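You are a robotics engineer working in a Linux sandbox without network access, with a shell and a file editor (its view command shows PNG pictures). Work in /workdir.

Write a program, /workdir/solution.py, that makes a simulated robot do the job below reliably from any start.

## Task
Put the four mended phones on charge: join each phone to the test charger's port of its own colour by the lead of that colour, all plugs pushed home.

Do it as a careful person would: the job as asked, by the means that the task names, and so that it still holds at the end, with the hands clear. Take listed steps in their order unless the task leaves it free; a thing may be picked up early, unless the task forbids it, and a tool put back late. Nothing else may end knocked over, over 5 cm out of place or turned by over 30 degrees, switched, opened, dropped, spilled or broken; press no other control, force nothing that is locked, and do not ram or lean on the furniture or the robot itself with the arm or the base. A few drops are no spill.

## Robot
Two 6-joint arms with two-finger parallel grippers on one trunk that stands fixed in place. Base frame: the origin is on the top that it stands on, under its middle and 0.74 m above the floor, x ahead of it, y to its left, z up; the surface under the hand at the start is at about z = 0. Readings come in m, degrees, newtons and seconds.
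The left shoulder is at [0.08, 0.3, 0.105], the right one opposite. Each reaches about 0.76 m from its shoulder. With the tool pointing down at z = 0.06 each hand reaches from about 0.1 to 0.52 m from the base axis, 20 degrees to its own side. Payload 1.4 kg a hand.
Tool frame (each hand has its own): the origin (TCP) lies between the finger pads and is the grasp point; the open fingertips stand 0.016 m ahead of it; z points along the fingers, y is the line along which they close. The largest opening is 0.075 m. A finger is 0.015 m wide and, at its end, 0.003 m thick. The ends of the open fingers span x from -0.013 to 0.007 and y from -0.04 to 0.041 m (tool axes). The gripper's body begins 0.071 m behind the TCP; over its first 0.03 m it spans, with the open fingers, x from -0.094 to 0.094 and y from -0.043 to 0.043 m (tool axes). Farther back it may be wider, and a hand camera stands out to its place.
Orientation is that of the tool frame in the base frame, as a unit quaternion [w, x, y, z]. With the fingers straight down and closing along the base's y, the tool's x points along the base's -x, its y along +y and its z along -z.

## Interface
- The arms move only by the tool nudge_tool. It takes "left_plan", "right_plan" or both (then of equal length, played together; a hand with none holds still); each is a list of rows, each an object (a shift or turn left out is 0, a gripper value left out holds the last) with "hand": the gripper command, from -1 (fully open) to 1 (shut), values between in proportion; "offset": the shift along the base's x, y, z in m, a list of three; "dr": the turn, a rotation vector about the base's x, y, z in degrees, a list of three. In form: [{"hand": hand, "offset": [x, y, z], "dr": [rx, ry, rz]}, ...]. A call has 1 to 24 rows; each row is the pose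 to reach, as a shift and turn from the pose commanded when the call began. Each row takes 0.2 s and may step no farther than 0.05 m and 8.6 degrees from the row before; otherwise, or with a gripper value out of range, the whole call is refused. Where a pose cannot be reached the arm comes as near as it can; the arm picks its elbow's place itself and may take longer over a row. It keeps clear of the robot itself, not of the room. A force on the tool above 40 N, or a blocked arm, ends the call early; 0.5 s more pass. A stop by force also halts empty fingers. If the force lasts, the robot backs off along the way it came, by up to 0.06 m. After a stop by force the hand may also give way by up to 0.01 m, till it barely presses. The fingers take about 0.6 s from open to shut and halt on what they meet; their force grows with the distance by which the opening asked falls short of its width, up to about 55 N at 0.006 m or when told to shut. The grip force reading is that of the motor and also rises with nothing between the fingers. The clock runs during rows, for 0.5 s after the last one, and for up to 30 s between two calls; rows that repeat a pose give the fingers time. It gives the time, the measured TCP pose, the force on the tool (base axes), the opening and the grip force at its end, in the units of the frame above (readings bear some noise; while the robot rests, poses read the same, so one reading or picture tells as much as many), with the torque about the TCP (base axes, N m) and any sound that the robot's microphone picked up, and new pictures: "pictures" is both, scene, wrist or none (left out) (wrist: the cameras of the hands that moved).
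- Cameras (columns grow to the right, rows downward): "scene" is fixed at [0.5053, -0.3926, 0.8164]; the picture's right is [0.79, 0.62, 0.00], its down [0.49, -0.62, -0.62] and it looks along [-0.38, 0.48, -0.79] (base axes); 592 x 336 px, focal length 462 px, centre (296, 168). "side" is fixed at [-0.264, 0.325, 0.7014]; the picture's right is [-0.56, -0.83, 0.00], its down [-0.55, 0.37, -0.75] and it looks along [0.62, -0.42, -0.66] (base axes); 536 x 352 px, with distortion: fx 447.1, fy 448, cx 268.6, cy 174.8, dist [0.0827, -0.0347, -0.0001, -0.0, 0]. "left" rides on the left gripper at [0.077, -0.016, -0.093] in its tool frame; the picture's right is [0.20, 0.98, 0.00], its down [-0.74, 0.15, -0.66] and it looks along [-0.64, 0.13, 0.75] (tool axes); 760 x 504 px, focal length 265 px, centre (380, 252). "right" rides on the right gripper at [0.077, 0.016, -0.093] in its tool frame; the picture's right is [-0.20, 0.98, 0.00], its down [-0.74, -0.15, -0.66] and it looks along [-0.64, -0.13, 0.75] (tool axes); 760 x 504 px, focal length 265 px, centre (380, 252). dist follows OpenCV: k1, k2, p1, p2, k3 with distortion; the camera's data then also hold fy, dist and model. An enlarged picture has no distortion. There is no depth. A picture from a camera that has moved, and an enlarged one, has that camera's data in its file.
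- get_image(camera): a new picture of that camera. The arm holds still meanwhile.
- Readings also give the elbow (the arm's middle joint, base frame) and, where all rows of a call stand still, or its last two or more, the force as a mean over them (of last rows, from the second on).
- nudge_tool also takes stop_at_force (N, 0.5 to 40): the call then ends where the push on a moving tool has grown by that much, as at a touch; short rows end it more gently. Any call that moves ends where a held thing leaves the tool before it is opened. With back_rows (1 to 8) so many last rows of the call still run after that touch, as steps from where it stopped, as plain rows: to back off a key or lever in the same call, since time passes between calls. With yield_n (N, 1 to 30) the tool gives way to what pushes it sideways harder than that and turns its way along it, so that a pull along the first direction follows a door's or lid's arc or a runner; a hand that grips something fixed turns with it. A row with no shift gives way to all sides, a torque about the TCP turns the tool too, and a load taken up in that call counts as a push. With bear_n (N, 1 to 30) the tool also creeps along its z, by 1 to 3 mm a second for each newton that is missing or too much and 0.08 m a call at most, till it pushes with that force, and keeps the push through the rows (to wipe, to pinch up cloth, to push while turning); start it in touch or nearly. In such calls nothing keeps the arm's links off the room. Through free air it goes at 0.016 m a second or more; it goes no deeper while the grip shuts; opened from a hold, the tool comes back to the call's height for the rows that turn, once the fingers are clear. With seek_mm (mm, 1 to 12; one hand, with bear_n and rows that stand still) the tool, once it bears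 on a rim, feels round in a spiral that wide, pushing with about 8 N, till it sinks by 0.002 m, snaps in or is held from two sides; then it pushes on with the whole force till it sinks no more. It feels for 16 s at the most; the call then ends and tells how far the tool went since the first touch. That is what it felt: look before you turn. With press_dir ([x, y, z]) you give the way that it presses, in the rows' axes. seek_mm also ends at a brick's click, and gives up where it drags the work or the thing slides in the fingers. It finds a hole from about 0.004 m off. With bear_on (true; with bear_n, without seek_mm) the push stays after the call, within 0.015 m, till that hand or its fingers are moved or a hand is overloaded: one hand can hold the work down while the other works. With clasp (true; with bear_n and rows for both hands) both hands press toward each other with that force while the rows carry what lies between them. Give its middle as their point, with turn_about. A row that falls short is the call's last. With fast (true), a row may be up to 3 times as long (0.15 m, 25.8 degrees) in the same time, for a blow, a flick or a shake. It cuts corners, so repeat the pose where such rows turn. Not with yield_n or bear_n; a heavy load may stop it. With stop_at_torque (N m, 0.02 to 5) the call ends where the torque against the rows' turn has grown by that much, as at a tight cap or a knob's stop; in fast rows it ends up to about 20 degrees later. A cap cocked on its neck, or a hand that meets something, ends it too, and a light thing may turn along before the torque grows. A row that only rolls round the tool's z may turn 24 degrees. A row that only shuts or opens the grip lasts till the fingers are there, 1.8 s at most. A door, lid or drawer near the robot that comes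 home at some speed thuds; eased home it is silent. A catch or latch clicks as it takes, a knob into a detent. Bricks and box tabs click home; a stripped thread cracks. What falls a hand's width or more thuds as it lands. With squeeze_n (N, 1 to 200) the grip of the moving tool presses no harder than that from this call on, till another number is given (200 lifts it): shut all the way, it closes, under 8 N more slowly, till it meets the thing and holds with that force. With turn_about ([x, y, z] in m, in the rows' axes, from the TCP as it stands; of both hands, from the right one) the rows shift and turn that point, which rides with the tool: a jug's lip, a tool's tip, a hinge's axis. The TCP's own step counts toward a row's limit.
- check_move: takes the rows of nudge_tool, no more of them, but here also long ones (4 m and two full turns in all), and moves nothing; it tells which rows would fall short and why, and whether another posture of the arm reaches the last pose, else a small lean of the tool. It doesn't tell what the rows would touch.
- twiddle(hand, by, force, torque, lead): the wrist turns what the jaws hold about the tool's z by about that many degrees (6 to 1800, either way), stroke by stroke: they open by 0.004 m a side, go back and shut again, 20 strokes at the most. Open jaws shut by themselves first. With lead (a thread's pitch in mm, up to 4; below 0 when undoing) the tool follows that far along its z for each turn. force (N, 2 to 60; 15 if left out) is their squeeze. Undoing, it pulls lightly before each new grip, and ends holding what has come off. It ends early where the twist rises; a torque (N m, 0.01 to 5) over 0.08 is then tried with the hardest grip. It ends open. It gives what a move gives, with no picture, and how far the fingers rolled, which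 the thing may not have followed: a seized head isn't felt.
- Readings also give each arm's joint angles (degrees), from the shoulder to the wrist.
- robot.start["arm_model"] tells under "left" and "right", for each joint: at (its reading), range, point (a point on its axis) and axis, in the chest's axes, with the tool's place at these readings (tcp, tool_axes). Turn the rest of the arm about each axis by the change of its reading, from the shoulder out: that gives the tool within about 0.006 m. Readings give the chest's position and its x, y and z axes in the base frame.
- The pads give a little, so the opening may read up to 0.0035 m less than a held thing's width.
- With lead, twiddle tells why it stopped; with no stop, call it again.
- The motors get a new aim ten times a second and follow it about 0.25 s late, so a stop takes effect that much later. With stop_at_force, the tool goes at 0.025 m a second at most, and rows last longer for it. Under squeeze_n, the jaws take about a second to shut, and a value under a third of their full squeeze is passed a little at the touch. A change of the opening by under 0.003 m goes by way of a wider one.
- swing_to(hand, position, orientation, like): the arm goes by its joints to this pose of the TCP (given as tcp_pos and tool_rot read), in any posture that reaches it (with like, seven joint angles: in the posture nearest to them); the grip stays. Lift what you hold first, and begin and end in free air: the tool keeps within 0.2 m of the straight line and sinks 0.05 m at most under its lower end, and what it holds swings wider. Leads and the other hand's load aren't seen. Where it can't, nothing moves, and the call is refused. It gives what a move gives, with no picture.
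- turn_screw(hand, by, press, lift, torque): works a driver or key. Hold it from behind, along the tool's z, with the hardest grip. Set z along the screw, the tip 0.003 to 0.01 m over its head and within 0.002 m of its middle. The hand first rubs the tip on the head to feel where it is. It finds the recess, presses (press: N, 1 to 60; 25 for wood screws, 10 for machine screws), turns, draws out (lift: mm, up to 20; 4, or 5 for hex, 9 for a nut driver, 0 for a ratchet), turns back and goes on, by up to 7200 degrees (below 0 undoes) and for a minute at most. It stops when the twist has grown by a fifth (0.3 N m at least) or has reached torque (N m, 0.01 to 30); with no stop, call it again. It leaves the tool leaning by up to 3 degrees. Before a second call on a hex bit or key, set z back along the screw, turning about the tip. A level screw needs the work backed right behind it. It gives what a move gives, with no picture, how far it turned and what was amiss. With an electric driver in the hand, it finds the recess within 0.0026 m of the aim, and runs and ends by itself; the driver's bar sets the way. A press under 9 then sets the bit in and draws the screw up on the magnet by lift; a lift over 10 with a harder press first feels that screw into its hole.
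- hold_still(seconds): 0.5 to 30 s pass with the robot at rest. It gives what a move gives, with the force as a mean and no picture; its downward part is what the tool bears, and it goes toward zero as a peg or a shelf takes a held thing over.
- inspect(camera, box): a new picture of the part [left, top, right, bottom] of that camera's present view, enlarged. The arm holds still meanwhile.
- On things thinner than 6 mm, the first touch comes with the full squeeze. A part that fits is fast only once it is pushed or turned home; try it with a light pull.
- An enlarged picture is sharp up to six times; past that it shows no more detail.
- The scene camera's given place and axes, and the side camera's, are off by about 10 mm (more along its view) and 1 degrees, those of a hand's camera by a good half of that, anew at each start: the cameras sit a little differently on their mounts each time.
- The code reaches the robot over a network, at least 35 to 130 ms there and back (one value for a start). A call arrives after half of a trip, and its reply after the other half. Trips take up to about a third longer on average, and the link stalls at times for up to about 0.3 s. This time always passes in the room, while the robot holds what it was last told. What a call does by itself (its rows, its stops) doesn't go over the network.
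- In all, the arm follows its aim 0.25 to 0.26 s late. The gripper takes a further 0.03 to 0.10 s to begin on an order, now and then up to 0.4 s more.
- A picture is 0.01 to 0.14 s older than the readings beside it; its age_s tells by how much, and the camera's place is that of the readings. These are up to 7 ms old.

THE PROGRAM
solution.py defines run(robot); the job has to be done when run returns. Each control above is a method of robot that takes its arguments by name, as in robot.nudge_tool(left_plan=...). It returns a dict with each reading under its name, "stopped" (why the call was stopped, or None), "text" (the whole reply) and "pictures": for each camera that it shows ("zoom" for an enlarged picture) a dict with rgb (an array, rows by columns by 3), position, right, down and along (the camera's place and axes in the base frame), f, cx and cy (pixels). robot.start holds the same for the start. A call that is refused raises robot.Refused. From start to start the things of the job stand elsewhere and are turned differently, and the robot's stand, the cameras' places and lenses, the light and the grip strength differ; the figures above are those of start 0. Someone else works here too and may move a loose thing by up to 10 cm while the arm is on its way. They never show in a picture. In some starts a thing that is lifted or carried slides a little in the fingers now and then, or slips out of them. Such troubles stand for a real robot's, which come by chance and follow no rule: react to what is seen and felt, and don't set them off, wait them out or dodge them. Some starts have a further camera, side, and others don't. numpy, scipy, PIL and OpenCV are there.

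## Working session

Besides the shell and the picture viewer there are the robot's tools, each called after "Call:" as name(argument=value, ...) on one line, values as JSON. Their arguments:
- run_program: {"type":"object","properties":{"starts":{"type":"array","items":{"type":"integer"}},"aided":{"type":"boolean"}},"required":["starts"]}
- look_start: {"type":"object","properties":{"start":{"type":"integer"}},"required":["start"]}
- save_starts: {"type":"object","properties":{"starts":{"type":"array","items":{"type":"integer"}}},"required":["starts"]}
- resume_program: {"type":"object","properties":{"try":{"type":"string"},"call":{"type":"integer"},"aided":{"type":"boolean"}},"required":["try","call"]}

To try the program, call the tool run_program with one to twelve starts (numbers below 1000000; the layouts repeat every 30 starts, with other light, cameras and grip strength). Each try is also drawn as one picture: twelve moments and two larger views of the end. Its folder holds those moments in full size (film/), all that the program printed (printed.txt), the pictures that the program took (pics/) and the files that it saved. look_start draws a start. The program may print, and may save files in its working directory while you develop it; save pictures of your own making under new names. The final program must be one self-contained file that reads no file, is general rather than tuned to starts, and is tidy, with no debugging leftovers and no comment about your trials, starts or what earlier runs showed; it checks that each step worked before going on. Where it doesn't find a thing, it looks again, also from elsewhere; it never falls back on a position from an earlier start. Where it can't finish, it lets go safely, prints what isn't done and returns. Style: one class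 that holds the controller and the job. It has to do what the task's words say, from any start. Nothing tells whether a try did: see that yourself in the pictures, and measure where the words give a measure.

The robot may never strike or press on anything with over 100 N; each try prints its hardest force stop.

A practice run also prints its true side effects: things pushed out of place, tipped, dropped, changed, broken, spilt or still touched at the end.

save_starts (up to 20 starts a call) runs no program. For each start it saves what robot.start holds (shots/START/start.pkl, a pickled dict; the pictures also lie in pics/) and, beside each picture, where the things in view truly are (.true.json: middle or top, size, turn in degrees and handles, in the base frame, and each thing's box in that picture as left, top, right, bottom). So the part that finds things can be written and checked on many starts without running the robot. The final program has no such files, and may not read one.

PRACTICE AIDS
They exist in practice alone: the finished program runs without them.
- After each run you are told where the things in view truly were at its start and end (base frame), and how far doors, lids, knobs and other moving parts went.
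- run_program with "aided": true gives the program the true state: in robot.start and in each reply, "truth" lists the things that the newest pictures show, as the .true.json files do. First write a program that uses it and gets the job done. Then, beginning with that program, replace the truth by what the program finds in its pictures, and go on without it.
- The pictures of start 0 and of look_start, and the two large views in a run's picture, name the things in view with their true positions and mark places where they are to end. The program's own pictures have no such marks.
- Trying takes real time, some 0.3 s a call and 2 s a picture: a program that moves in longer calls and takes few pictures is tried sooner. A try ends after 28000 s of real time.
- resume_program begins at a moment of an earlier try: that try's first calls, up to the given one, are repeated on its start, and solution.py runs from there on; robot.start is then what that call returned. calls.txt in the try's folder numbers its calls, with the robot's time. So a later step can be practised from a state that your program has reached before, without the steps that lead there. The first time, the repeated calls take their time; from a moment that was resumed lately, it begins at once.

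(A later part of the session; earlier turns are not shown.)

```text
truly, at the end (base frame, m): green lead middle [0.252, 0.029, 0.002]; wide green plug middle [0.337, 0.079, 0.004], turned -90.0 degrees; narrow green plug middle [0.337, 0.007, 0.004], turned -90.0 degrees; red lead middle [0.179, 0.084, 0.002]; wide red plug middle [0.273, 0.077, 0.004], turned -72.0 degrees; narrow red plug middle [0.25, 0.145, 0.004], turned -72.0 degrees; blue lead middle [0.317, -0.245, 0.002]; wide blue plug middle [0.375, -0.171, 0.004], turned -61.0 degrees; narrow blue plug middle [0.41, -0.234, 0.004], turned -61.0 degrees; yellow lead middle [0.329, 0.141, 0.002]; wide yellow plug middle [0.414, 0.1, 0.004], turned -94.0 degrees; narrow yellow plug middle [0.419, 0.171, 0.004], turned -94.0 degrees; small camera middle [0.339, -0.359, 0.016], turned -90.0 degrees; yellow phone middle [0.509, -0.205, 0.031], turned -90.0 degrees; large camera middle [0.415, -0.359, 0.016], turned -86.0 degrees; green phone middle [0.509, 0.225, 0.031], turned -90.0 degrees
[3|2] fingers left [-9.54 -0.31  6.35] [-0.39 78.4  -0.24]
[19|14] fingers right [1.56 4.35 6.  ] [ 0.6  78.49  0.42]
[30|23] calib 32 [ 0.2  -0.6   1.12  2.85 -1.04  1.87] [-0.46  1.8  -0.4 ] [ 0.43 -0.46  0.83  2.49 -0.49  2.05] [-2.09 -2.36  0.41] 
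 row 0.419659230004085 0.3477552066212629 {('blue', 'narrow'): [420.0, -115.0, 31.0], ('blue', 'wide'): [419.6, -44.5, 31.0], ('green', 'narrow'): [418.4, 219.7, 31.2], ('green', 'wide'): [419.4, 26.4, 31.0], ('red', 'narrow'): [419.2, 132.8, 30.9], ('red', 'wide'): [419.3, 61.9, 31.0], ('yellow', 'narrow'): [421.2, -200.7, 30.8], ('yellow', 'wide'): [419.6, -8.9, 30.9]} 
 rms [0.79 0.48 1.37 0.81 0.76 0.43]
MARK survey 23
right -0.1610506627661508 False
right -0.02105066276615079 False
left 0.05894933723384921 False
left 0.19894933723384922 False
MARK seen 23
Traceback (most recent call last):
  File "solution.py", line 1122, in run
    job.dump()
    ~~~~~~~~^^
  File "solution.py", line 1115, in dump
    pickle.dump(dict(pics=self.pics, state=self.state(), marks=self.marks), open('dev.pkl', 'wb'))
    ~~~~~~~~~~~^^^^^^^^^^^^^^^^^^^^^^^^^^^^^^^^^^^^^^^^^^^^^^^^^^^^^^^^^^^^^^^^^^^^^^^^^^^^^^^^^^^
AttributeError: Can't get local object 'experiment.<locals>.<lambda>'

start 9: the program crashed; ended at 32 s after 23 calls; force stops 0; side effects: none; picture: runs/020_start9/film.png
truly, at the start (base frame, m): green lead middle [0.241, -0.023, 0.002]; wide green plug middle [0.334, -0.03, 0.004], turned -117.0 degrees; narrow green plug middle [0.302, -0.094, 0.004], turned -117.0 degrees; red lead middle [0.258, 0.261, 0.002]; wide red plug middle [0.321, 0.191, 0.004], turned -115.0 degrees; narrow red plug middle [0.351, 0.256, 0.004], turned -115.0 degrees; blue lead middle [0.321, -0.113, 0.002]; wide blue plug middle [0.402, -0.055, 0.004], turned -110.0 degrees; narrow blue plug middle [0.378, -0.122, 0.004], turned -110.0 degrees; yellow lead middle [0.303, 0.144, 0.002]; wide yellow plug middle [0.376, 0.085, 0.004], turned -106.0 degrees; narrow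 yellow plug middle [0.396, 0.154, 0.004], turned -106.0 degrees; large camera middle [0.415, -0.359, 0.016], turned -86.0 degrees; small camera middle [0.339, -0.359, 0.016], turned -90.0 degrees; green phone middle [0.509, 0.225, 0.031], turned -90.0 degrees; logic board middle [0.415, -0.415, 0.015], turned -86.0 degrees
truly, at the end (base frame, m): green lead middle [0.241, -0.023, 0.002]; wide green plug middle [0.334, -0.03, 0.004], turned -117.0 degrees; narrow green plug middle [0.302, -0.094, 0.004], turned -117.0 degrees; red lead middle [0.258, 0.261, 0.002]; wide red plug middle [0.321, 0.191, 0.004], turned -115.0 degrees; narrow red plug middle [0.351, 0.256, 0.004], turned -115.0 degrees; blue lead middle [0.321, -0.113, 0.002]; wide blue plug middle [0.402, -0.055, 0.004], turned -110.0 degrees; narrow blue plug middle [0.378, -0.122, 0.004], turned -110.0 degrees; yellow lead middle [0.303, 0.144, 0.002]; wide yellow plug middle [0.376, 0.085, 0.004], turned -106.0 degrees; narrow yellow plug middle [0.396, 0.154, 0.004], turned -106.0 degrees; yellow phone middle [0.509, -0.205, 0.031], turned -90.0 degrees; green phone middle [0.509, 0.225, 0.031], turned -90.0 degrees; large camera middle [0.415, -0.359, 0.016], turned -86.0 degrees; camera bezel middle [0.257, -0.359, 0.015], turned -90.0 degrees
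[3|2] fingers left [-0.38 -5.21  7.67] [-0.22 78.4  -0.15]
[20|14] fingers right [-7.61  0.44  2.47] [ 0.69 78.19  0.41]
[31|23] calib 40 [ 0.55  0.23 -0.88  0.09  0.59  0.24] [-2.7   1.81  1.08] [ 0.65 -0.37 -1.05 -1.28 -2.51  0.33] [-3.76 -1.85  2.24] 
 row 0.4397543480715726 0.4817023694997497 {('blue', 'narrow'): [440.7, -109.8, 30.9], ('blue', 'wide'): [439.7, -39.6, 31.2], ('green', 'narrow'): [438.2, 222.6, 30.9], ('green', 'wide'): [439.2, 30.6, 31.0], ('red', 'narrow'): [439.0, 137.0, 30.6], ('red', 'wide'): [439.3, 66.0, 30.9], ('yellow', 'narrow'): [441.7, -194.3, 31.2], ('yellow', 'wide'): [439.3, -4.5, 31.2]} 
 rms [1.24 0.36 1.66 1.16 1.14 0.7 ]
MARK survey 23
right -0.1564866284328093 False
right -0.01648662843280929 False
left 0.06351337156719071 False
left 0.2035133715671907 False
MARK seen 23
Traceback (most recent call last):
  File "solution.py", line 1122, in run
    job.dump()
    ~~~~~~~~^^
  File "solution.py", line 1115, in dump
    pickle.dump(dict(pics=self.pics, state=self.state(), marks=self.marks), open('dev.pkl', 'wb'))
    ~~~~~~~~~~~^^^^^^^^^^^^^^^^^^^^^^^^^^^^^^^^^^^^^^^^^^^^^^^^^^^^^^^^^^^^^^^^^^^^^^^^^^^^^^^^^^^
AttributeError: Can't get local object 'experiment.<locals>.<lambda>'

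start 13: the program crashed; ended at 31 s after 23 calls; force stops 0; side effects: none; picture: runs/020_start13/film.png
truly, at the start (base frame, m): green lead middle [0.258, -0.023, 0.002]; wide green plug middle [0.351, -0.012, 0.004], turned -106.0 degrees; narrow green plug middle [0.331, -0.081, 0.004], turned -106.0 degrees; red lead middle [0.152, 0.155, 0.002]; wide red plug middle [0.246, 0.16, 0.004], turned -64.0 degrees; narrow red plug middle [0.214, 0.224, 0.004], turned -64.0 degrees; blue lead middle [0.182, -0.185, 0.002]; wide blue plug middle [0.257, -0.127, 0.004], turned -75.0 degrees; narrow blue plug middle [0.276, -0.197, 0.004], turned -75.0 degrees; yellow lead middle [0.271, 0.123, 0.002]; wide yellow plug middle [0.359, 0.101, 0.004], turned -86.0 degrees; narrow yellow plug middle [0.355, 0.173, 0.004], turned -86.0 degrees; green phone middle [0.459, 0.225, 0.031], turned -90.0 degrees; large camera middle [0.365, -0.359, 0.016], turned -86.0 degrees; yellow phone middle [0.459, -0.205, 0.031], turned -90.0 degrees; small camera middle [0.289, -0.359, 0.016], turned -90.0 degrees
truly, at the end (base frame, m): green lead middle [0.258, -0.023, 0.002]; wide green plug middle [0.351, -0.012, 0.004], turned -106.0 degrees; narrow green plug middle [0.331, -0.081, 0.004], turned -106.0 degrees; red lead middle [0.152, 0.155, 0.002]; wide red plug middle [0.246, 0.16, 0.004], turned -64.0 degrees; narrow red plug middle [0.214, 0.224, 0.004], turned -64.0 degrees; blue lead middle [0.182, -0.185, 0.002]; wide blue plug middle [0.257, -0.127, 0.004], turned -75.0 degrees; narrow blue plug middle [0.276, -0.197, 0.004], turned -75.0 degrees; yellow lead middle [0.271, 0.123, 0.002]; wide yellow plug middle [0.359, 0.101, 0.004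], turned -86.0 degrees; narrow yellow plug middle [0.355, 0.173, 0.004], turned -86.0 degrees; yellow phone middle [0.459, -0.205, 0.031], turned -90.0 degrees; green phone middle [0.459, 0.225, 0.031], turned -90.0 degrees; blue phone middle [0.459, -0.117, 0.031], turned -90.0 degrees; large camera middle [0.365, -0.359, 0.016], turned -86.0 degrees
[3|2] fingers left [-6.78  0.24 11.4 ] [-0.2  78.2  -0.13]
[20|14] fingers right [-1.09  4.19 -0.39] [-0.43 78.6  -0.27]
[30|23] calib 33 [ 3.03  0.57 -1.57 -1.84  1.66  0.38] [-2.09  0.77  1.99] [-0.52  0.31 -0.36  1.94  1.68  1.45] [-3.94 -0.37  1.22] 
 row 0.3892617655755615 -2.0278225208560654 {('blue', 'narrow'): [384.8, -126.1, 31.2], ('blue', 'wide'): [387.0, -54.7, 31.1], ('green', 'narrow'): [397.0, 208.5, 30.6], ('green', 'wide'): [389.6, 15.5, 31.3], ('red', 'narrow'): [393.8, 122.2, 30.8], ('red', 'wide'): [390.8, 51.0, 31.2], ('yellow', 'narrow'): [382.1, -210.8, 30.7], ('yellow', 'wide'): [388.4, -19.5, 31.1]} 
 rms [0.82 0.43 1.36 0.69 0.89 0.56]
MARK survey 23
right -0.17172221799606774 False
right -0.03172221799606771 False
left 0.04827778200393229 False
left 0.18827778200393228 False
MARK seen 23
Traceback (most recent call last):
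  File "solution.py", line 1122, in run
    job.dump()
    ~~~~~~~~^^
  File "solution.py", line 1115, in dump
    pickle.dump(dict(pics=self.pics, state=self.state(), marks=self.marks), open('dev.pkl', 'wb'))
    ~~~~~~~~~~~^^^^^^^^^^^^^^^^^^^^^^^^^^^^^^^^^^^^^^^^^^^^^^^^^^^^^^^^^^^^^^^^^^^^^^^^^^^^^^^^^^^
AttributeError: Can't get local object 'experiment.<locals>.<lambda>'

start 16: the program crashed; ended at 30 s after 23 calls; force stops 0; side effects: none; picture: runs/020_start16/film.png
truly, at the start (base frame, m): green lead middle [0.292, -0.075, 0.002]; wide green plug middle [0.352, -0.003, 0.004], turned -62.0 degrees; narrow green plug middle [0.386, -0.067, 0.004], turned -62.0 degrees; red lead middle [0.232, 0.232, 0.002]; wide red plug middle [0.319, 0.196, 0.004], turned -90.0 degrees; narrow red plug middle [0.319, 0.268, 0.004], turned -90.0 degrees; blue lead middle [0.193, -0.144, 0.002]; wide blue plug middle [0.287, -0.136, 0.004], turned -108.0 degrees; narrow blue plug middle [0.265, -0.204, 0.004], turned -108.0 degrees; yellow lead middle [0.305, 0.156, 0.002]; wide yellow plug middle [0.386, 0.117, 0.004], turned -99.0 degrees; narrow yellow plug middle [0.397, 0.188, 0.004], turned -99.0 degrees; large camera middle [0.415, -0.359, 0.016], turned -86.0 degrees; small camera middle [0.339, -0.359, 0.016], turned -90.0 degrees; green phone middle [0.509, 0.225, 0.031], turned -90.0 degrees; logic board middle [0.415, -0.415, 0.015], turned -86.0 degrees
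truly, at the end (base frame, m): green lead middle [0.292, -0.075, 0.002]; wide green plug middle [0.352, -0.003, 0.004], turned -62.0 degrees; narrow green plug middle [0.386, -0.067, 0.004], turned -62.0 degrees; red lead middle [0.232, 0.232, 0.002]; wide red plug middle [0.319, 0.196, 0.004], turned -90.0 degrees; narrow red plug middle [0.319, 0.268, 0.004], turned -90.0 degrees; blue lead middle [0.193, -0.144, 0.002]; wide blue plug middle [0.287, -0.136, 0.004], turned -108.0 degrees; narrow blue plug middle [0.265, -0.204, 0.004], turned -108.0 degrees; yellow lead middle [0.305, 0.156, 0.002]; wide yellow plug middle [0.386, 0.117, 0.004], turned -99.0 degrees; narrow yellow plug middle [0.397, 0.188, 0.004], turned -99.0 degrees; yellow phone middle [0.509, -0.205, 0.031], turned -90.0 degrees; green phone middle [0.509, 0.225, 0.031], turned -90.0 degrees; blue phone middle [0.509, -0.117, 0.031], turned -90.0 degrees; large camera middle [0.415, -0.359, 0.016], turned -86.0 degrees
[3|2] fingers left [-0.14  7.03  4.15] [-0.17 78.3  -0.11]
[19|14] fingers right [-3.85 -4.16  2.98] [-0.  78.2 -0. ]
[29|23] calib 33 [-0.38  0.25  0.01  2.7   1.01  0.83] [-3.65  1.03  0.52] [ 2.77  0.42 -1.76 -0.62 -1.9  -1.32] [-4.86 -4.56  2.61] 
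 row 0.4321858154960617 1.8944527007974261 {('blue', 'narrow'): [435.8, -102.5, 30.6], ('blue', 'wide'): [432.9, -33.1, 31.3], ('green', 'narrow'): [425.0, 228.2, 31.5], ('green', 'wide'): [430.6, 36.9, 31.1], ('red', 'narrow'): [427.5, 143.7, 30.5], ('red', 'wide'): [429.9, 72.4, 30.8], ('yellow', 'narrow'): [438.6, -187.1, 31.0], ('yellow', 'wide'): [431.9, 2.0, 31.1]} 
 rms [1.03 0.49 1.57 1.   1.2  0.6 ]
MARK survey 23
right -0.14994063982723163 False
right -0.009940639827231628 False
left 0.07005936017276837 False
left 0.21005936017276838 False
MARK seen 23
Traceback (most recent call last):
  File "solution.py", line 1122, in run
    job.dump()
    ~~~~~~~~^^
  File "solution.py", line 1115, in dump
    pickle.dump(dict(pics=self.pics, state=self.state(), marks=self.marks), open('dev.pkl', 'wb'))
    ~~~~~~~~~~~^^^^^^^^^^^^^^^^^^^^^^^^^^^^^^^^^^^^^^^^^^^^^^^^^^^^^^^^^^^^^^^^^^^^^^^^^^^^^^^^^^^
AttributeError: Can't get local object 'experiment.<locals>.<lambda>'

start 17: the program crashed; ended at 31 s after 27 calls; force stops 0; side effects: none; picture: runs/020_start17/film.png
truly, at the start (base frame, m): green lead middle [0.226, 0.071, 0.002]; wide green plug middle [0.32, 0.063, 0.004], turned -117.0 degrees; narrow green plug middle [0.287, -0.001, 0.004], turned -117.0 degrees; red lead middle [0.202, 0.29, 0.004]; wide red plug middle [0.293, 0.267, 0.005], turned -80.0 degrees; narrow red plug middle [0.282, 0.339, 0.004], turned -82.0 degrees; blue lead middle [0.248, -0.123, 0.002]; wide blue plug middle [0.316, -0.057, 0.004], turned -68.0 degrees; narrow blue plug middle [0.342, -0.124, 0.004], turned -68.0 degrees; yellow lead middle [0.228, 0.238, 0.002]; wide yellow plug middle [0.279, 0.158, 0.004], turned -125.0 degrees; narrow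 yellow plug middle [0.32, 0.217, 0.004], turned -125.0 degrees; green phone middle [0.459, 0.325, 0.031], turned -90.0 degrees; logic board middle [0.365, -0.315, 0.015], turned -86.0 degrees; large camera middle [0.365, -0.259, 0.016], turned -86.0 degrees; red phone middle [0.459, 0.237, 0.031], turned -90.0 degrees
truly, at the end (base frame, m): green lead middle [0.226, 0.071, 0.002]; wide green plug middle [0.32, 0.063, 0.004], turned -117.0 degrees; narrow green plug middle [0.287, -0.001, 0.004], turned -117.0 degrees; red lead middle [0.202, 0.29, 0.004]; wide red plug middle [0.293, 0.267, 0.005], turned -80.0 degrees; narrow red plug middle [0.282, 0.339, 0.004], turned -82.0 degrees; blue lead middle [0.248, -0.123, 0.002]; wide blue plug middle [0.316, -0.057, 0.004], turned -68.0 degrees; narrow blue plug middle [0.342, -0.124, 0.004], turned -68.0 degrees; yellow lead middle [0.228, 0.238, 0.002]; wide yellow plug middle [0.279, 0.158, 0.004], turned -125.0 degrees; narrow yellow plug middle [0.32, 0.217, 0.004], turned -125.0 degrees; large camera middle [0.365, -0.259, 0.016], turned -86.0 degrees; small camera middle [0.289, -0.259, 0.016], turned -90.0 degrees; green phone middle [0.459, 0.325, 0.031], turned -90.0 degrees; logic board middle [0.365, -0.315, 0.015], turned -86.0 degrees
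[3|2] fingers left [-13.25   9.84  44.99] [22.44 63.11 21.33]
[23|19] fingers right [-10.69  -6.61   6.03] [-0.28 78.2  -0.17]
[31|27] calib 26 [ 1.46  0.69 -0.87  1.53 -0.72 -2.5 ] [-7.3   1.31  3.31] [ 0.14 -0.52  0.7   2.71 -0.4   0.9 ] [-5.05 -1.9   2.14] 
 row 0.37558775001320055 -1.5563152836668646 {('blue', 'narrow'): [375.4, -24.4, 31.0], ('blue', 'wide'): [376.5, 47.0, 31.3], ('green', 'wide'): [378.7, 117.7, 30.9], ('red', 'narrow'): [381.9, 225.2, 30.5], ('red', 'wide'): [379.7, 153.2, 30.7], ('yellow', 'narrow'): [372.6, -108.2, 31.5], ('yellow', 'wide'): [377.6, 81.9, 31.1]} 
 rms [1.03 0.34 1.32 0.92 0.58 0.43]
MARK survey 27
right -0.09966982486526353 False
right 0.04033017513473648 False
left 0.12033017513473648 False
left 0.2603301751347365 False
MARK seen 27
Traceback (most recent call last):
  File "solution.py", line 1122, in run
    job.dump()
    ~~~~~~~~^^
  File "solution.py", line 1115, in dump
    pickle.dump(dict(pics=self.pics, state=self.state(), marks=self.marks), open('dev.pkl', 'wb'))
    ~~~~~~~~~~~^^^^^^^^^^^^^^^^^^^^^^^^^^^^^^^^^^^^^^^^^^^^^^^^^^^^^^^^^^^^^^^^^^^^^^^^^^^^^^^^^^^
AttributeError: Can't get local object 'experiment.<locals>.<lambda>'

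start 20: the program crashed; ended at 31 s after 23 calls; force stops 0; side effects: none; picture: runs/020_start20/film.png
truly, at the start (base frame, m): green lead middle [0.322, 0.036, 0.002]; wide green plug middle [0.409, 0.073, 0.004], turned -90.0 degrees; narrow green plug middle [0.409, 0.001, 0.004], turned -90.0 degrees; red lead middle [0.318, 0.142, 0.002]; wide red plug middle [0.411, 0.155, 0.004], turned -60.0 degrees; narrow red plug middle [0.375, 0.217, 0.004], turned -60.0 degrees; blue lead middle [0.274, -0.225, 0.002]; wide blue plug middle [0.359, -0.184, 0.004], turned -86.0 degrees; narrow blue plug middle [0.363, -0.255, 0.004], turned -86.0 degrees; yellow lead middle [0.22, 0.013, 0.003]; wide yellow plug middle [0.299, -0.038, 0.004], turned -101.0 degrees; narrow yellow plug middle [0.311, 0.029, 0.004], turned -102.0 degrees; large camera middle [0.415, -0.359, 0.016], turned -86.0 degrees; small camera middle [0.339, -0.359, 0.016], turned -90.0 degrees; green phone middle [0.509, 0.225, 0.031], turned -90.0 degrees; logic board middle [0.415, -0.415, 0.015], turned -86.0 degrees
truly, at the end (base frame, m): green lead middle [0.322, 0.036, 0.002]; wide green plug middle [0.409, 0.073, 0.004], turned -90.0 degrees; narrow green plug middle [0.409, 0.001, 0.004], turned -90.0 degrees; red lead middle [0.318, 0.142, 0.002]; wide red plug middle [0.411, 0.155, 0.004], turned -60.0 degrees; narrow red plug middle [0.375, 0.217, 0.004], turned -60.0 degrees; blue lead middle [0.274, -0.225, 0.002]; wide blue plug middle [0.359, -0.184, 0.004], turned -86.0 degrees; narrow blue plug middle [0.363, -0.255, 0.004], turned -86.0 degrees; yellow lead middle [0.22, 0.013, 0.003]; wide yellow plug middle [0.299, -0.038, 0.004], turned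 -101.0 degrees; narrow yellow plug middle [0.311, 0.029, 0.004], turned -102.0 degrees; small camera middle [0.339, -0.359, 0.016], turned -90.0 degrees; yellow phone middle [0.509, -0.205, 0.031], turned -90.0 degrees; large camera middle [0.415, -0.359, 0.016], turned -86.0 degrees; green phone middle [0.509, 0.225, 0.031], turned -90.0 degrees
[3|2] fingers left [ 6.1   4.55 -1.8 ] [-0.18 78.6  -0.12]
[20|14] fingers right [-5.73 -5.34  8.15] [ 0.4  78.3   0.26]
[30|23] calib 30 [-0.07 -0.32  0.72  2.62 -3.16  3.81] [-3.52  0.17  0.85] [ 0.04 -0.04  0.01  3.47 -0.01 -0.4 ] [-4.56 -4.36  0.96] 
 row 0.4220555101878573 0.34712482747344403 {('blue', 'narrow'): [422.4, -120.6, 31.2], ('blue', 'wide'): [421.9, -50.0, 31.2], ('green', 'narrow'): [420.8, 213.0, 31.1], ('green', 'wide'): [421.8, 20.4, 31.1], ('red', 'narrow'): [421.5, 126.2, 30.7], ('red', 'wide'): [422.0, 56.2, 30.9], ('yellow', 'narrow'): [423.7, -205.7, 30.7], ('yellow', 'wide'): [422.2, -14.7, 31.0]} 
 rms [1.15 0.26 1.74 1.19 0.94 0.67]
MARK survey 23
right -0.16689852140274333 False
right -0.026898521402743326 False
left 0.053101478597256675 False
left 0.19310147859725668 False
MARK seen 23
Traceback (most recent call last):
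  File "solution.py", line 1122, in run
    job.dump()
    ~~~~~~~~^^
  File "solution.py", line 1115, in dump
    pickle.dump(dict(pics=self.pics, state=self.state(), marks=self.marks), open('dev.pkl', 'wb'))
    ~~~~~~~~~~~^^^^^^^^^^^^^^^^^^^^^^^^^^^^^^^^^^^^^^^^^^^^^^^^^^^^^^^^^^^^^^^^^^^^^^^^^^^^^^^^^^^
AttributeError: Can't get local object 'experiment.<locals>.<lambda>'

start 23: the program crashed; ended at 30 s after 23 calls; force stops 0; side effects: none; picture: runs/020_start23/film.png
truly, at the start (base frame, m): green lead middle [0.312, -0.042, 0.002]; wide green plug middle [0.405, -0.008, 0.004], turned -101.0 degrees; narrow green plug middle [0.391, -0.079, 0.004], turned -101.0 degrees; red lead middle [0.32, 0.166, 0.002]; wide red plug middle [0.415, 0.163, 0.004], turned -69.0 degrees; narrow red plug middle [0.388, 0.23, 0.004], turned -69.0 degrees; blue lead middle [0.249, -0.214, 0.002]; wide blue plug middle [0.32, -0.152, 0.004], turned -71.0 degrees; narrow blue plug middle [0.343, -0.22, 0.004], turned -71.0 degrees; yellow lead middle [0.254, 0.027, 0.002]; wide yellow plug middle [0.344, 0.001, 0.004], turned -83.0 degrees; narrow yellow plug middle [0.336, 0.072, 0.004], turned -83.0 degrees; large camera middle [0.415, -0.359, 0.016], turned -86.0 degrees; small camera middle [0.339, -0.359, 0.016], turned -90.0 degrees; green phone middle [0.509, 0.225, 0.031], turned -90.0 degrees; logic board middle [0.415, -0.415, 0.015], turned -86.0 degrees
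truly, at the end (base frame, m): green lead middle [0.312, -0.042, 0.002]; wide green plug middle [0.405, -0.008, 0.004], turned -101.0 degrees; narrow green plug middle [0.391, -0.079, 0.004], turned -101.0 degrees; red lead middle [0.32, 0.166, 0.002]; wide red plug middle [0.415, 0.163, 0.004], turned -69.0 degrees; narrow red plug middle [0.388, 0.23, 0.004], turned -69.0 degrees; blue lead middle [0.249, -0.214, 0.002]; wide blue plug middle [0.32, -0.152, 0.004], turned -71.0 degrees; narrow blue plug middle [0.343, -0.22, 0.004], turned -71.0 degrees; yellow lead middle [0.254, 0.027, 0.002]; wide yellow plug middle [0.344, 0.001, 0.004], turned -83.0 degrees; narrow yellow plug middle [0.336, 0.072, 0.004], turned -83.0 degrees; small camera middle [0.339, -0.359, 0.016], turned -90.0 degrees; yellow phone middle [0.509, -0.205, 0.031], turned -90.0 degrees; green phone middle [0.509, 0.225, 0.031], turned -90.0 degrees; large camera middle [0.415, -0.359, 0.016], turned -86.0 degrees
[3|2] fingers left [-9.67 -3.1   8.11] [-0.16 78.6  -0.1 ]
[20|14] fingers right [-3.01 -4.39  6.93] [ 0.24 78.3   0.16]
[30|23] calib 36 [ 1.26  0.55 -1.71 -1.17 -2.25 -0.32] [-3.78  1.21  1.87] [-0.71  0.67 -1.43  1.14 -1.37  1.71] [-5.11 -5.18  2.08] 
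 row 0.44255430447981386 -1.0016348777513893 {('blue', 'narrow'): [440.1, -122.9, 31.0], ('blue', 'wide'): [441.6, -52.0, 30.9], ('green', 'narrow'): [446.3, 209.6, 31.2], ('green', 'wide'): [442.7, 18.4, 31.1], ('red', 'narrow'): [445.0, 124.0, 30.6], ('red', 'wide'): [443.3, 53.9, 31.1], ('yellow', 'narrow'): [439.5, -207.4, 31.0], ('yellow', 'wide'): [442.0, -16.7, 31.1]} 
 rms [1.28 0.38 1.67 1.12 1.13 0.72]
MARK survey 23
right -0.16913716719652652 False
right -0.029137167196526505 False
left 0.05086283280347349 False
left 0.1908628328034735 False
MARK seen 23
Traceback (most recent call last):
  File "solution.py", line 1122, in run
    job.dump()
    ~~~~~~~~^^
  File "solution.py", line 1115, in dump
    pickle.dump(dict(pics=self.pics, state=self.state(), marks=self.marks), open('dev.pkl', 'wb'))
    ~~~~~~~~~~~^^^^^^^^^^^^^^^^^^^^^^^^^^^^^^^^^^^^^^^^^^^^^^^^^^^^^^^^^^^^^^^^^^^^^^^^^^^^^^^^^^^
AttributeError: Can't get local object 'experiment.<locals>.<lambda>'

start 27: the program crashed; ended at 32 s after 23 calls; force stops 0; side effects: none; picture: runs/020_start27/film.png
truly, at the start (base frame, m): green lead middle [0.251, -0.093, 0.004]; wide green plug middle [0.328, -0.03, 0.004], turned -68.0 degrees; narrow green plug middle [0.34, -0.108, 0.004], turned -75.0 degrees; red lead middle [0.246, 0.115, 0.004]; wide red plug middle [0.332, 0.078, 0.004], turned -90.0 degrees; narrow red plug middle [0.332, 0.15, 0.004], turned -90.0 degrees; blue lead middle [0.293, -0.147, 0.002]; wide blue plug middle [0.386, -0.168, 0.004], turned -125.0 degrees; narrow blue plug middle [0.343, -0.227, 0.004], turned -124.0 degrees; yellow lead middle [0.265, 0.064, 0.002]; wide yellow plug middle [0.357, 0.043, 0.004], turned -80.0 degrees; narrow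 yellow plug middle [0.345, 0.114, 0.004], turned -80.0 degrees; large camera middle [0.415, -0.359, 0.016], turned -86.0 degrees; small camera middle [0.339, -0.359, 0.016], turned -90.0 degrees; green phone middle [0.509, 0.225, 0.031], turned -90.0 degrees; logic board middle [0.415, -0.415, 0.015], turned -86.0 degrees
truly, at the end (base frame, m): green lead middle [0.251, -0.093, 0.004]; wide green plug middle [0.328, -0.03, 0.004], turned -68.0 degrees; narrow green plug middle [0.34, -0.108, 0.004], turned -75.0 degrees; red lead middle [0.246, 0.115, 0.004]; wide red plug middle [0.332, 0.078, 0.004], turned -90.0 degrees; narrow red plug middle [0.332, 0.15, 0.004], turned -90.0 degrees; blue lead middle [0.293, -0.147, 0.002]; wide blue plug middle [0.386, -0.168, 0.004], turned -125.0 degrees; narrow blue plug middle [0.343, -0.227, 0.004], turned -124.0 degrees; yellow lead middle [0.265, 0.064, 0.002]; wide yellow plug middle [0.357, 0.043, 0.004], turned -80.0 degrees; narrow yellow plug middle [0.345, 0.114, 0.004], turned -80.0 degrees; small camera middle [0.339, -0.359, 0.016], turned -90.0 degrees; yellow phone middle [0.509, -0.205, 0.031], turned -90.0 degrees; green phone middle [0.509, 0.225, 0.031], turned -90.0 degrees; camera bezel middle [0.257, -0.359, 0.015], turned -90.0 degrees
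[3|2] fingers left [-3.69 -1.84  7.66] [-0.53 78.39 -0.35]
[21|14] fingers right [-4.46  0.44 11.12] [-0.09 78.4  -0.06]
[32|23] calib 35 [ 0.07 -0.71  1.23  3.57 -0.34  2.78] [-1.37 -0.31 -0.48] [ 2.21  0.25 -0.78  1.86  0.69  0.71] [-4.26 -4.7   1.33] 
 row 0.42090631766437514 2.0004341363964167 {('blue', 'narrow'): [424.5, -109.2, 31.0], ('blue', 'wide'): [421.9, -39.3, 31.1], ('green', 'narrow'): [413.4, 223.0, 31.4], ('green', 'wide'): [419.5, 31.1, 31.0], ('red', 'narrow'): [416.6, 136.7, 30.5], ('red', 'wide'): [418.5, 66.5, 31.0], ('yellow', 'narrow'): [428.2, -194.0, 30.7], ('yellow', 'wide'): [420.8, -4.0, 31.1]} 
 rms [1.06 0.36 1.7  1.05 0.98 0.6 ]
MARK survey 23
right -0.1561642654223263 False
right -0.0161642654223263 False
left 0.0638357345776737 False
left 0.2038357345776737 False
MARK seen 23
Traceback (most recent call last):
  File "solution.py", line 1122, in run
    job.dump()
    ~~~~~~~~^^
  File "solution.py", line 1115, in dump
    pickle.dump(dict(pics=self.pics, state=self.state(), marks=self.marks), open('dev.pkl', 'wb'))
    ~~~~~~~~~~~^^^^^^^^^^^^^^^^^^^^^^^^^^^^^^^^^^^^^^^^^^^^^^^^^^^^^^^^^^^^^^^^^^^^^^^^^^^^^^^^^^^
AttributeError: Can't get local object 'experiment.<locals>.<lambda>'

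start 12: the program crashed; ended at 33 s after 27 calls; force stops 0; side effects: none; picture: runs/020_start12/film.png
truly, at the start (base frame, m): green lead middle [0.197, -0.03, 0.002]; wide green plug middle [0.262, 0.037, 0.004], turned -67.0 degrees; narrow green plug middle [0.291, -0.029, 0.004], turned -67.0 degrees; red lead middle [0.201, 0.282, 0.002]; wide red plug middle [0.274, 0.222, 0.004], turned -106.0 degrees; narrow red plug middle [0.294, 0.291, 0.004], turned -106.0 degrees; blue lead middle [0.192, -0.164, 0.002]; wide blue plug middle [0.272, -0.113, 0.004], turned -80.0 degrees; narrow blue plug middle [0.284, -0.184, 0.004], turned -80.0 degrees; yellow lead middle [0.256, 0.095, 0.002]; wide yellow plug middle [0.332, 0.032, 0.004], turned -101.0 degrees; narrow yellow plug middle [0.345, 0.103, 0.004], turned -101.0 degrees; green phone middle [0.459, 0.275, 0.031], turned -90.0 degrees; large camera middle [0.365, -0.309, 0.016], turned -86.0 degrees; logic board middle [0.365, -0.365, 0.015], turned -86.0 degrees; red phone middle [0.459, 0.187, 0.031], turned -90.0 degrees
truly, at the end (base frame, m): green lead middle [0.197, -0.03, 0.002]; wide green plug middle [0.262, 0.037, 0.004], turned -67.0 degrees; narrow green plug middle [0.291, -0.029, 0.004], turned -67.0 degrees; red lead middle [0.201, 0.282, 0.002]; wide red plug middle [0.274, 0.222, 0.004], turned -106.0 degrees; narrow red plug middle [0.294, 0.291, 0.004], turned -106.0 degrees; blue lead middle [0.192, -0.164, 0.002]; wide blue plug middle [0.272, -0.113, 0.004], turned -80.0 degrees; narrow blue plug middle [0.284, -0.184, 0.004], turned -80.0 degrees; yellow lead middle [0.256, 0.095, 0.002]; wide yellow plug middle [0.332, 0.032, 0.004], turned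 -101.0 degrees; narrow yellow plug middle [0.345, 0.103, 0.004], turned -101.0 degrees; green phone middle [0.459, 0.275, 0.031], turned -90.0 degrees; large camera middle [0.365, -0.309, 0.016], turned -86.0 degrees; yellow phone middle [0.459, -0.155, 0.031], turned -90.0 degrees; small camera middle [0.289, -0.309, 0.016], turned -90.0 degrees
[21|17] fingers right [-26.35   4.04  28.09] [-13.41  75.11  -8.21]
[24|19] fingers right [-5.21  1.17 11.63] [ 1.05 78.38  0.71]
[32|27] calib 34 [ 0.29  0.33  0.54  0.7  -0.71  3.15] [-2.19  4.37  1.34] [ 1.26 -0.08 -0.46  0.9   0.5   3.17] [-3.93 -4.03  1.64] 
 row 0.38046673867633257 -0.297894889382817 {('blue', 'narrow'): [377.4, -65.6, 29.4], ('blue', 'wide'): [381.1, 1.8, 31.5], ('green', 'narrow'): [382.0, 266.8, 30.7], ('green', 'wide'): [380.8, 72.3, 31.8], ('red', 'narrow'): [381.6, 180.2, 30.9], ('red', 'wide'): [381.3, 108.3, 31.1], ('yellow', 'narrow'): [381.1, -153.5, 30.8], ('yellow', 'wide'): [380.9, 37.1, 31.8]} 
 rms [1.18 0.89 1.82 0.82 0.83 0.52]
MARK survey 27
right -0.1140698273191765 False
right 0.025930172680823517 False
left 0.10593017268082353 False
left 0.2459301726808235 False
MARK seen 27
Traceback (most recent call last):
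  File "solution.py", line 1122, in run
    job.dump()
    ~~~~~~~~^^
  File "solution.py", line 1115, in dump
    pickle.dump(dict(pics=self.pics, state=self.state(), marks=self.marks), open('dev.pkl', 'wb'))
    ~~~~~~~~~~~^^^^^^^^^^^^^^^^^^^^^^^^^^^^^^^^^^^^^^^^^^^^^^^^^^^^^^^^^^^^^^^^^^^^^^^^^^^^^^^^^^^
AttributeError: Can't get local object 'experiment.<locals>.<lambda>'
```

```bash
cd /workdir; ls; ls src tools scratch | head -100; cat mk.sh; wc -l src/*; cat src/a_geom.py
```

```text
__pycache__
mk.sh
pics
runs
scratch
shots
solution.py
src
start0
tools
scratch:
a.png
b.png
ba.py
ba2.py
bl.py
e1.py
e2.py
e3.py
e4.py
e5.py
e6.py
e7.py
e8.py
e9.py
lay.py
p2.py
p3.py
p4.py
p5.py
pf.py
reach.py
t1.py
t2.py
t3.py
t4.py
t5.py
t6.py
t7.py
top.py

src:
a_geom.py
b_vision.py
c_arm.py
d_job.py
z_dev.py

tools:
dev.py
plib.py
plot.py
sheet.py
show.py
v0.py
#!/bin/bash
cd /workdir; cat src/[a-y]_*.py src/z_dev.py "$@" > solution.py; python3 -m py_compile solution.py; date
  152 src/a_geom.py
  357 src/b_vision.py
  286 src/c_arm.py
  283 src/d_job.py
   50 src/z_dev.py
 1128 total
"""Put four phones on charge: each lead joins the phone and the charger port of its own colour.

The hand cameras find the ports and the plugs. Each plug is picked up, measured in the hand,
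lined up with its port by sight, pushed home and checked.
"""
import cv2
import numpy as np
from scipy.ndimage import map_coordinates
from scipy.optimize import least_squares

HANDS = ("left", "right")
COLOURS = ("red", "green", "yellow", "blue")
KINDS = ("wide", "narrow")

# Sizes of the parts, m. A plug's frame lies in the middle of its body, x towards its metal tip.
BODY = {"wide": np.array([0.0240, 0.0160, 0.0080]), "narrow": np.array([0.0210, 0.0120, 0.0070])}
BODY_RADIUS = 0.002
SHELL = {"wide": 0.010, "narrow": 0.007}
SLOT = {"wide": np.array([0.01395, 0.00635]), "narrow": np.array([0.01025, 0.0044])}  # mid-rim
RIM = 0.00067
PORT_HEIGHT = 0.031

# The hand. TIP is the rear corner of the finger ends in the tool frame.
TIP = np.array([0.0047, 0.0, 0.0185])
TIP_INSET = 0.0017
FULL_OPENING = 0.075
TILT = 25.0
GRIP_DEPTH = 0.005  # from the rear of a plug's body to TIP
CARRY_HEIGHT = 0.062
JOINTS = [0, 1, 3, 4, 5, 6]
DEADBAND = np.radians([0.45, 1.2, 1.0, 0.7, 0.85, 0.65])
STIFFNESS = np.array([80.0, 80.0, 80.0, 10.0, 10.0, 10.0])  # N m / rad
CORNERS = np.array([[a, b, c] for a in (-1, 1) for b in (-1, 1) for c in (-1, 1)], float)


# ---------------------------------------------------------------- geometry

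def rot(vector):
    return cv2.Rodrigues(np.asarray(vector, float))[0]


def rotvec(matrix):
    skew = np.array([matrix[2, 1] - matrix[1, 2], matrix[0, 2] - matrix[2, 0], matrix[1, 0] - matrix[0, 1]]) / 2
    sine, cosine = np.linalg.norm(skew), (np.trace(matrix) - 1) / 2
    if sine < 1e-6:
        return skew if cosine > 0 else cv2.Rodrigues(np.ascontiguousarray(matrix))[0].ravel()
    return skew / sine * np.arctan2(sine, cosine)


def frame(position=(0, 0, 0), axes=np.eye(3)):
    pose = np.eye(4)
    pose[:3, :3], pose[:3, 3] = axes, position
    return pose


def inv(pose):
    return frame(-pose[:3, :3].T @ pose[:3, 3], pose[:3, :3].T)


def apply(pose, points):
    return np.asarray(points) @ pose[:3, :3].T + pose[:3, 3]


def unit(vectors):
    return vectors / (np.linalg.norm(vectors, axis=-1, keepdims=True) + 1e-12)


def square_up(matrix):
    u, _, vt = np.linalg.svd(matrix)
    return u @ vt


def quaternion_matrix(quaternion):
    w, v = quaternion[0], np.array(quaternion[1:], float)
    return rot(unit(v) * 2 * np.arctan2(np.linalg.norm(v), w))


def heading(pose):
    return np.arctan2(pose[1, 0], pose[0, 0])


def level(position, yaw):
    return frame(position, rot([0, 0, yaw]))


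def hand_axes(yaw, tilt):
    """Tool axes with the camera looking along yaw (rad) and the fingers leaning ahead by tilt (deg)."""
    return rot([0, 0, yaw]) @ rot([0, -np.radians(tilt), 0]) @ np.diag([-1.0, 1.0, -1.0])


def pitch(pose):
    return -np.arcsin(pose[2, 0])


def unrolled(pose):
    return frame(pose[:3, 3], rot([0, 0, heading(pose)]) @ rot([0, pitch(pose), 0]))


def raised(pose, height):
    """The pose, lifted to at least this height."""
    return frame([0, 0, max(0.0, height - pose[2, 3])]) @ pose


def grip_pose(kind, tilt=TILT):
    """The tool in the frame of a plug that it grips."""
    axes = hand_axes(0, tilt)
    return frame(np.array([GRIP_DEPTH - BODY[kind][0] / 2, 0, -BODY[kind][2] / 2]) - axes @ TIP, axes)


def nose_of(kind):
    """The end of a plug's metal tip, in the plug's frame."""
    return frame([BODY[kind][0] / 2 + SHELL[kind], 0, 0])


def between(a, b, share):
    turn = rot(rotvec(b[:3, :3] @ a[:3, :3].T) * share)
    return frame(a[:3, 3] + (b[:3, 3] - a[:3, 3]) * share, turn @ a[:3, :3])


def gap(a, b):
    """Distance (m) and angle (deg) between two poses."""
    return np.linalg.norm(a[:3, 3] - b[:3, 3]), np.degrees(np.linalg.norm(rotvec(a[:3, :3] @ b[:3, :3].T)))


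def forward(chain, q, jacobian=False):
    """Tool pose at joint angles q, and on request its Jacobian."""
    turn, shift, axes, points = np.eye(3), np.zeros(3), [], []
    for axis, point, angle in zip(chain["axes"], chain["points"], q - chain["home"]):
        axes.append(turn @ axis)
        points.append(turn @ point + shift)
        step = rot(axis * angle)
        shift = shift + turn @ (point - step @ point)
        turn = turn @ step
    pose = frame(shift, turn) @ chain["tool"]
    if not jacobian:
        return pose
    axes = np.array(axes)
    return pose, np.vstack([np.cross(axes, pose[:3, 3] - np.array(points)).T, axes.T])


def inverse(chain, pose, q):
    """Joint angles near q that reach the pose, or None."""
    q = np.array(q, float)
    for _ in range(40):
        now, jac = forward(chain, q, True)
        error = np.r_[pose[:3, 3] - now[:3, 3], rotvec(pose[:3, :3] @ now[:3, :3].T)]
        if np.abs(error).max() < 1e-6:
            return q
        step = np.linalg.solve(jac.T @ jac + 1e-7 * np.eye(6), jac.T @ error)
        q += step * min(1.0, 0.4 / np.abs(step).max())
    return None
```

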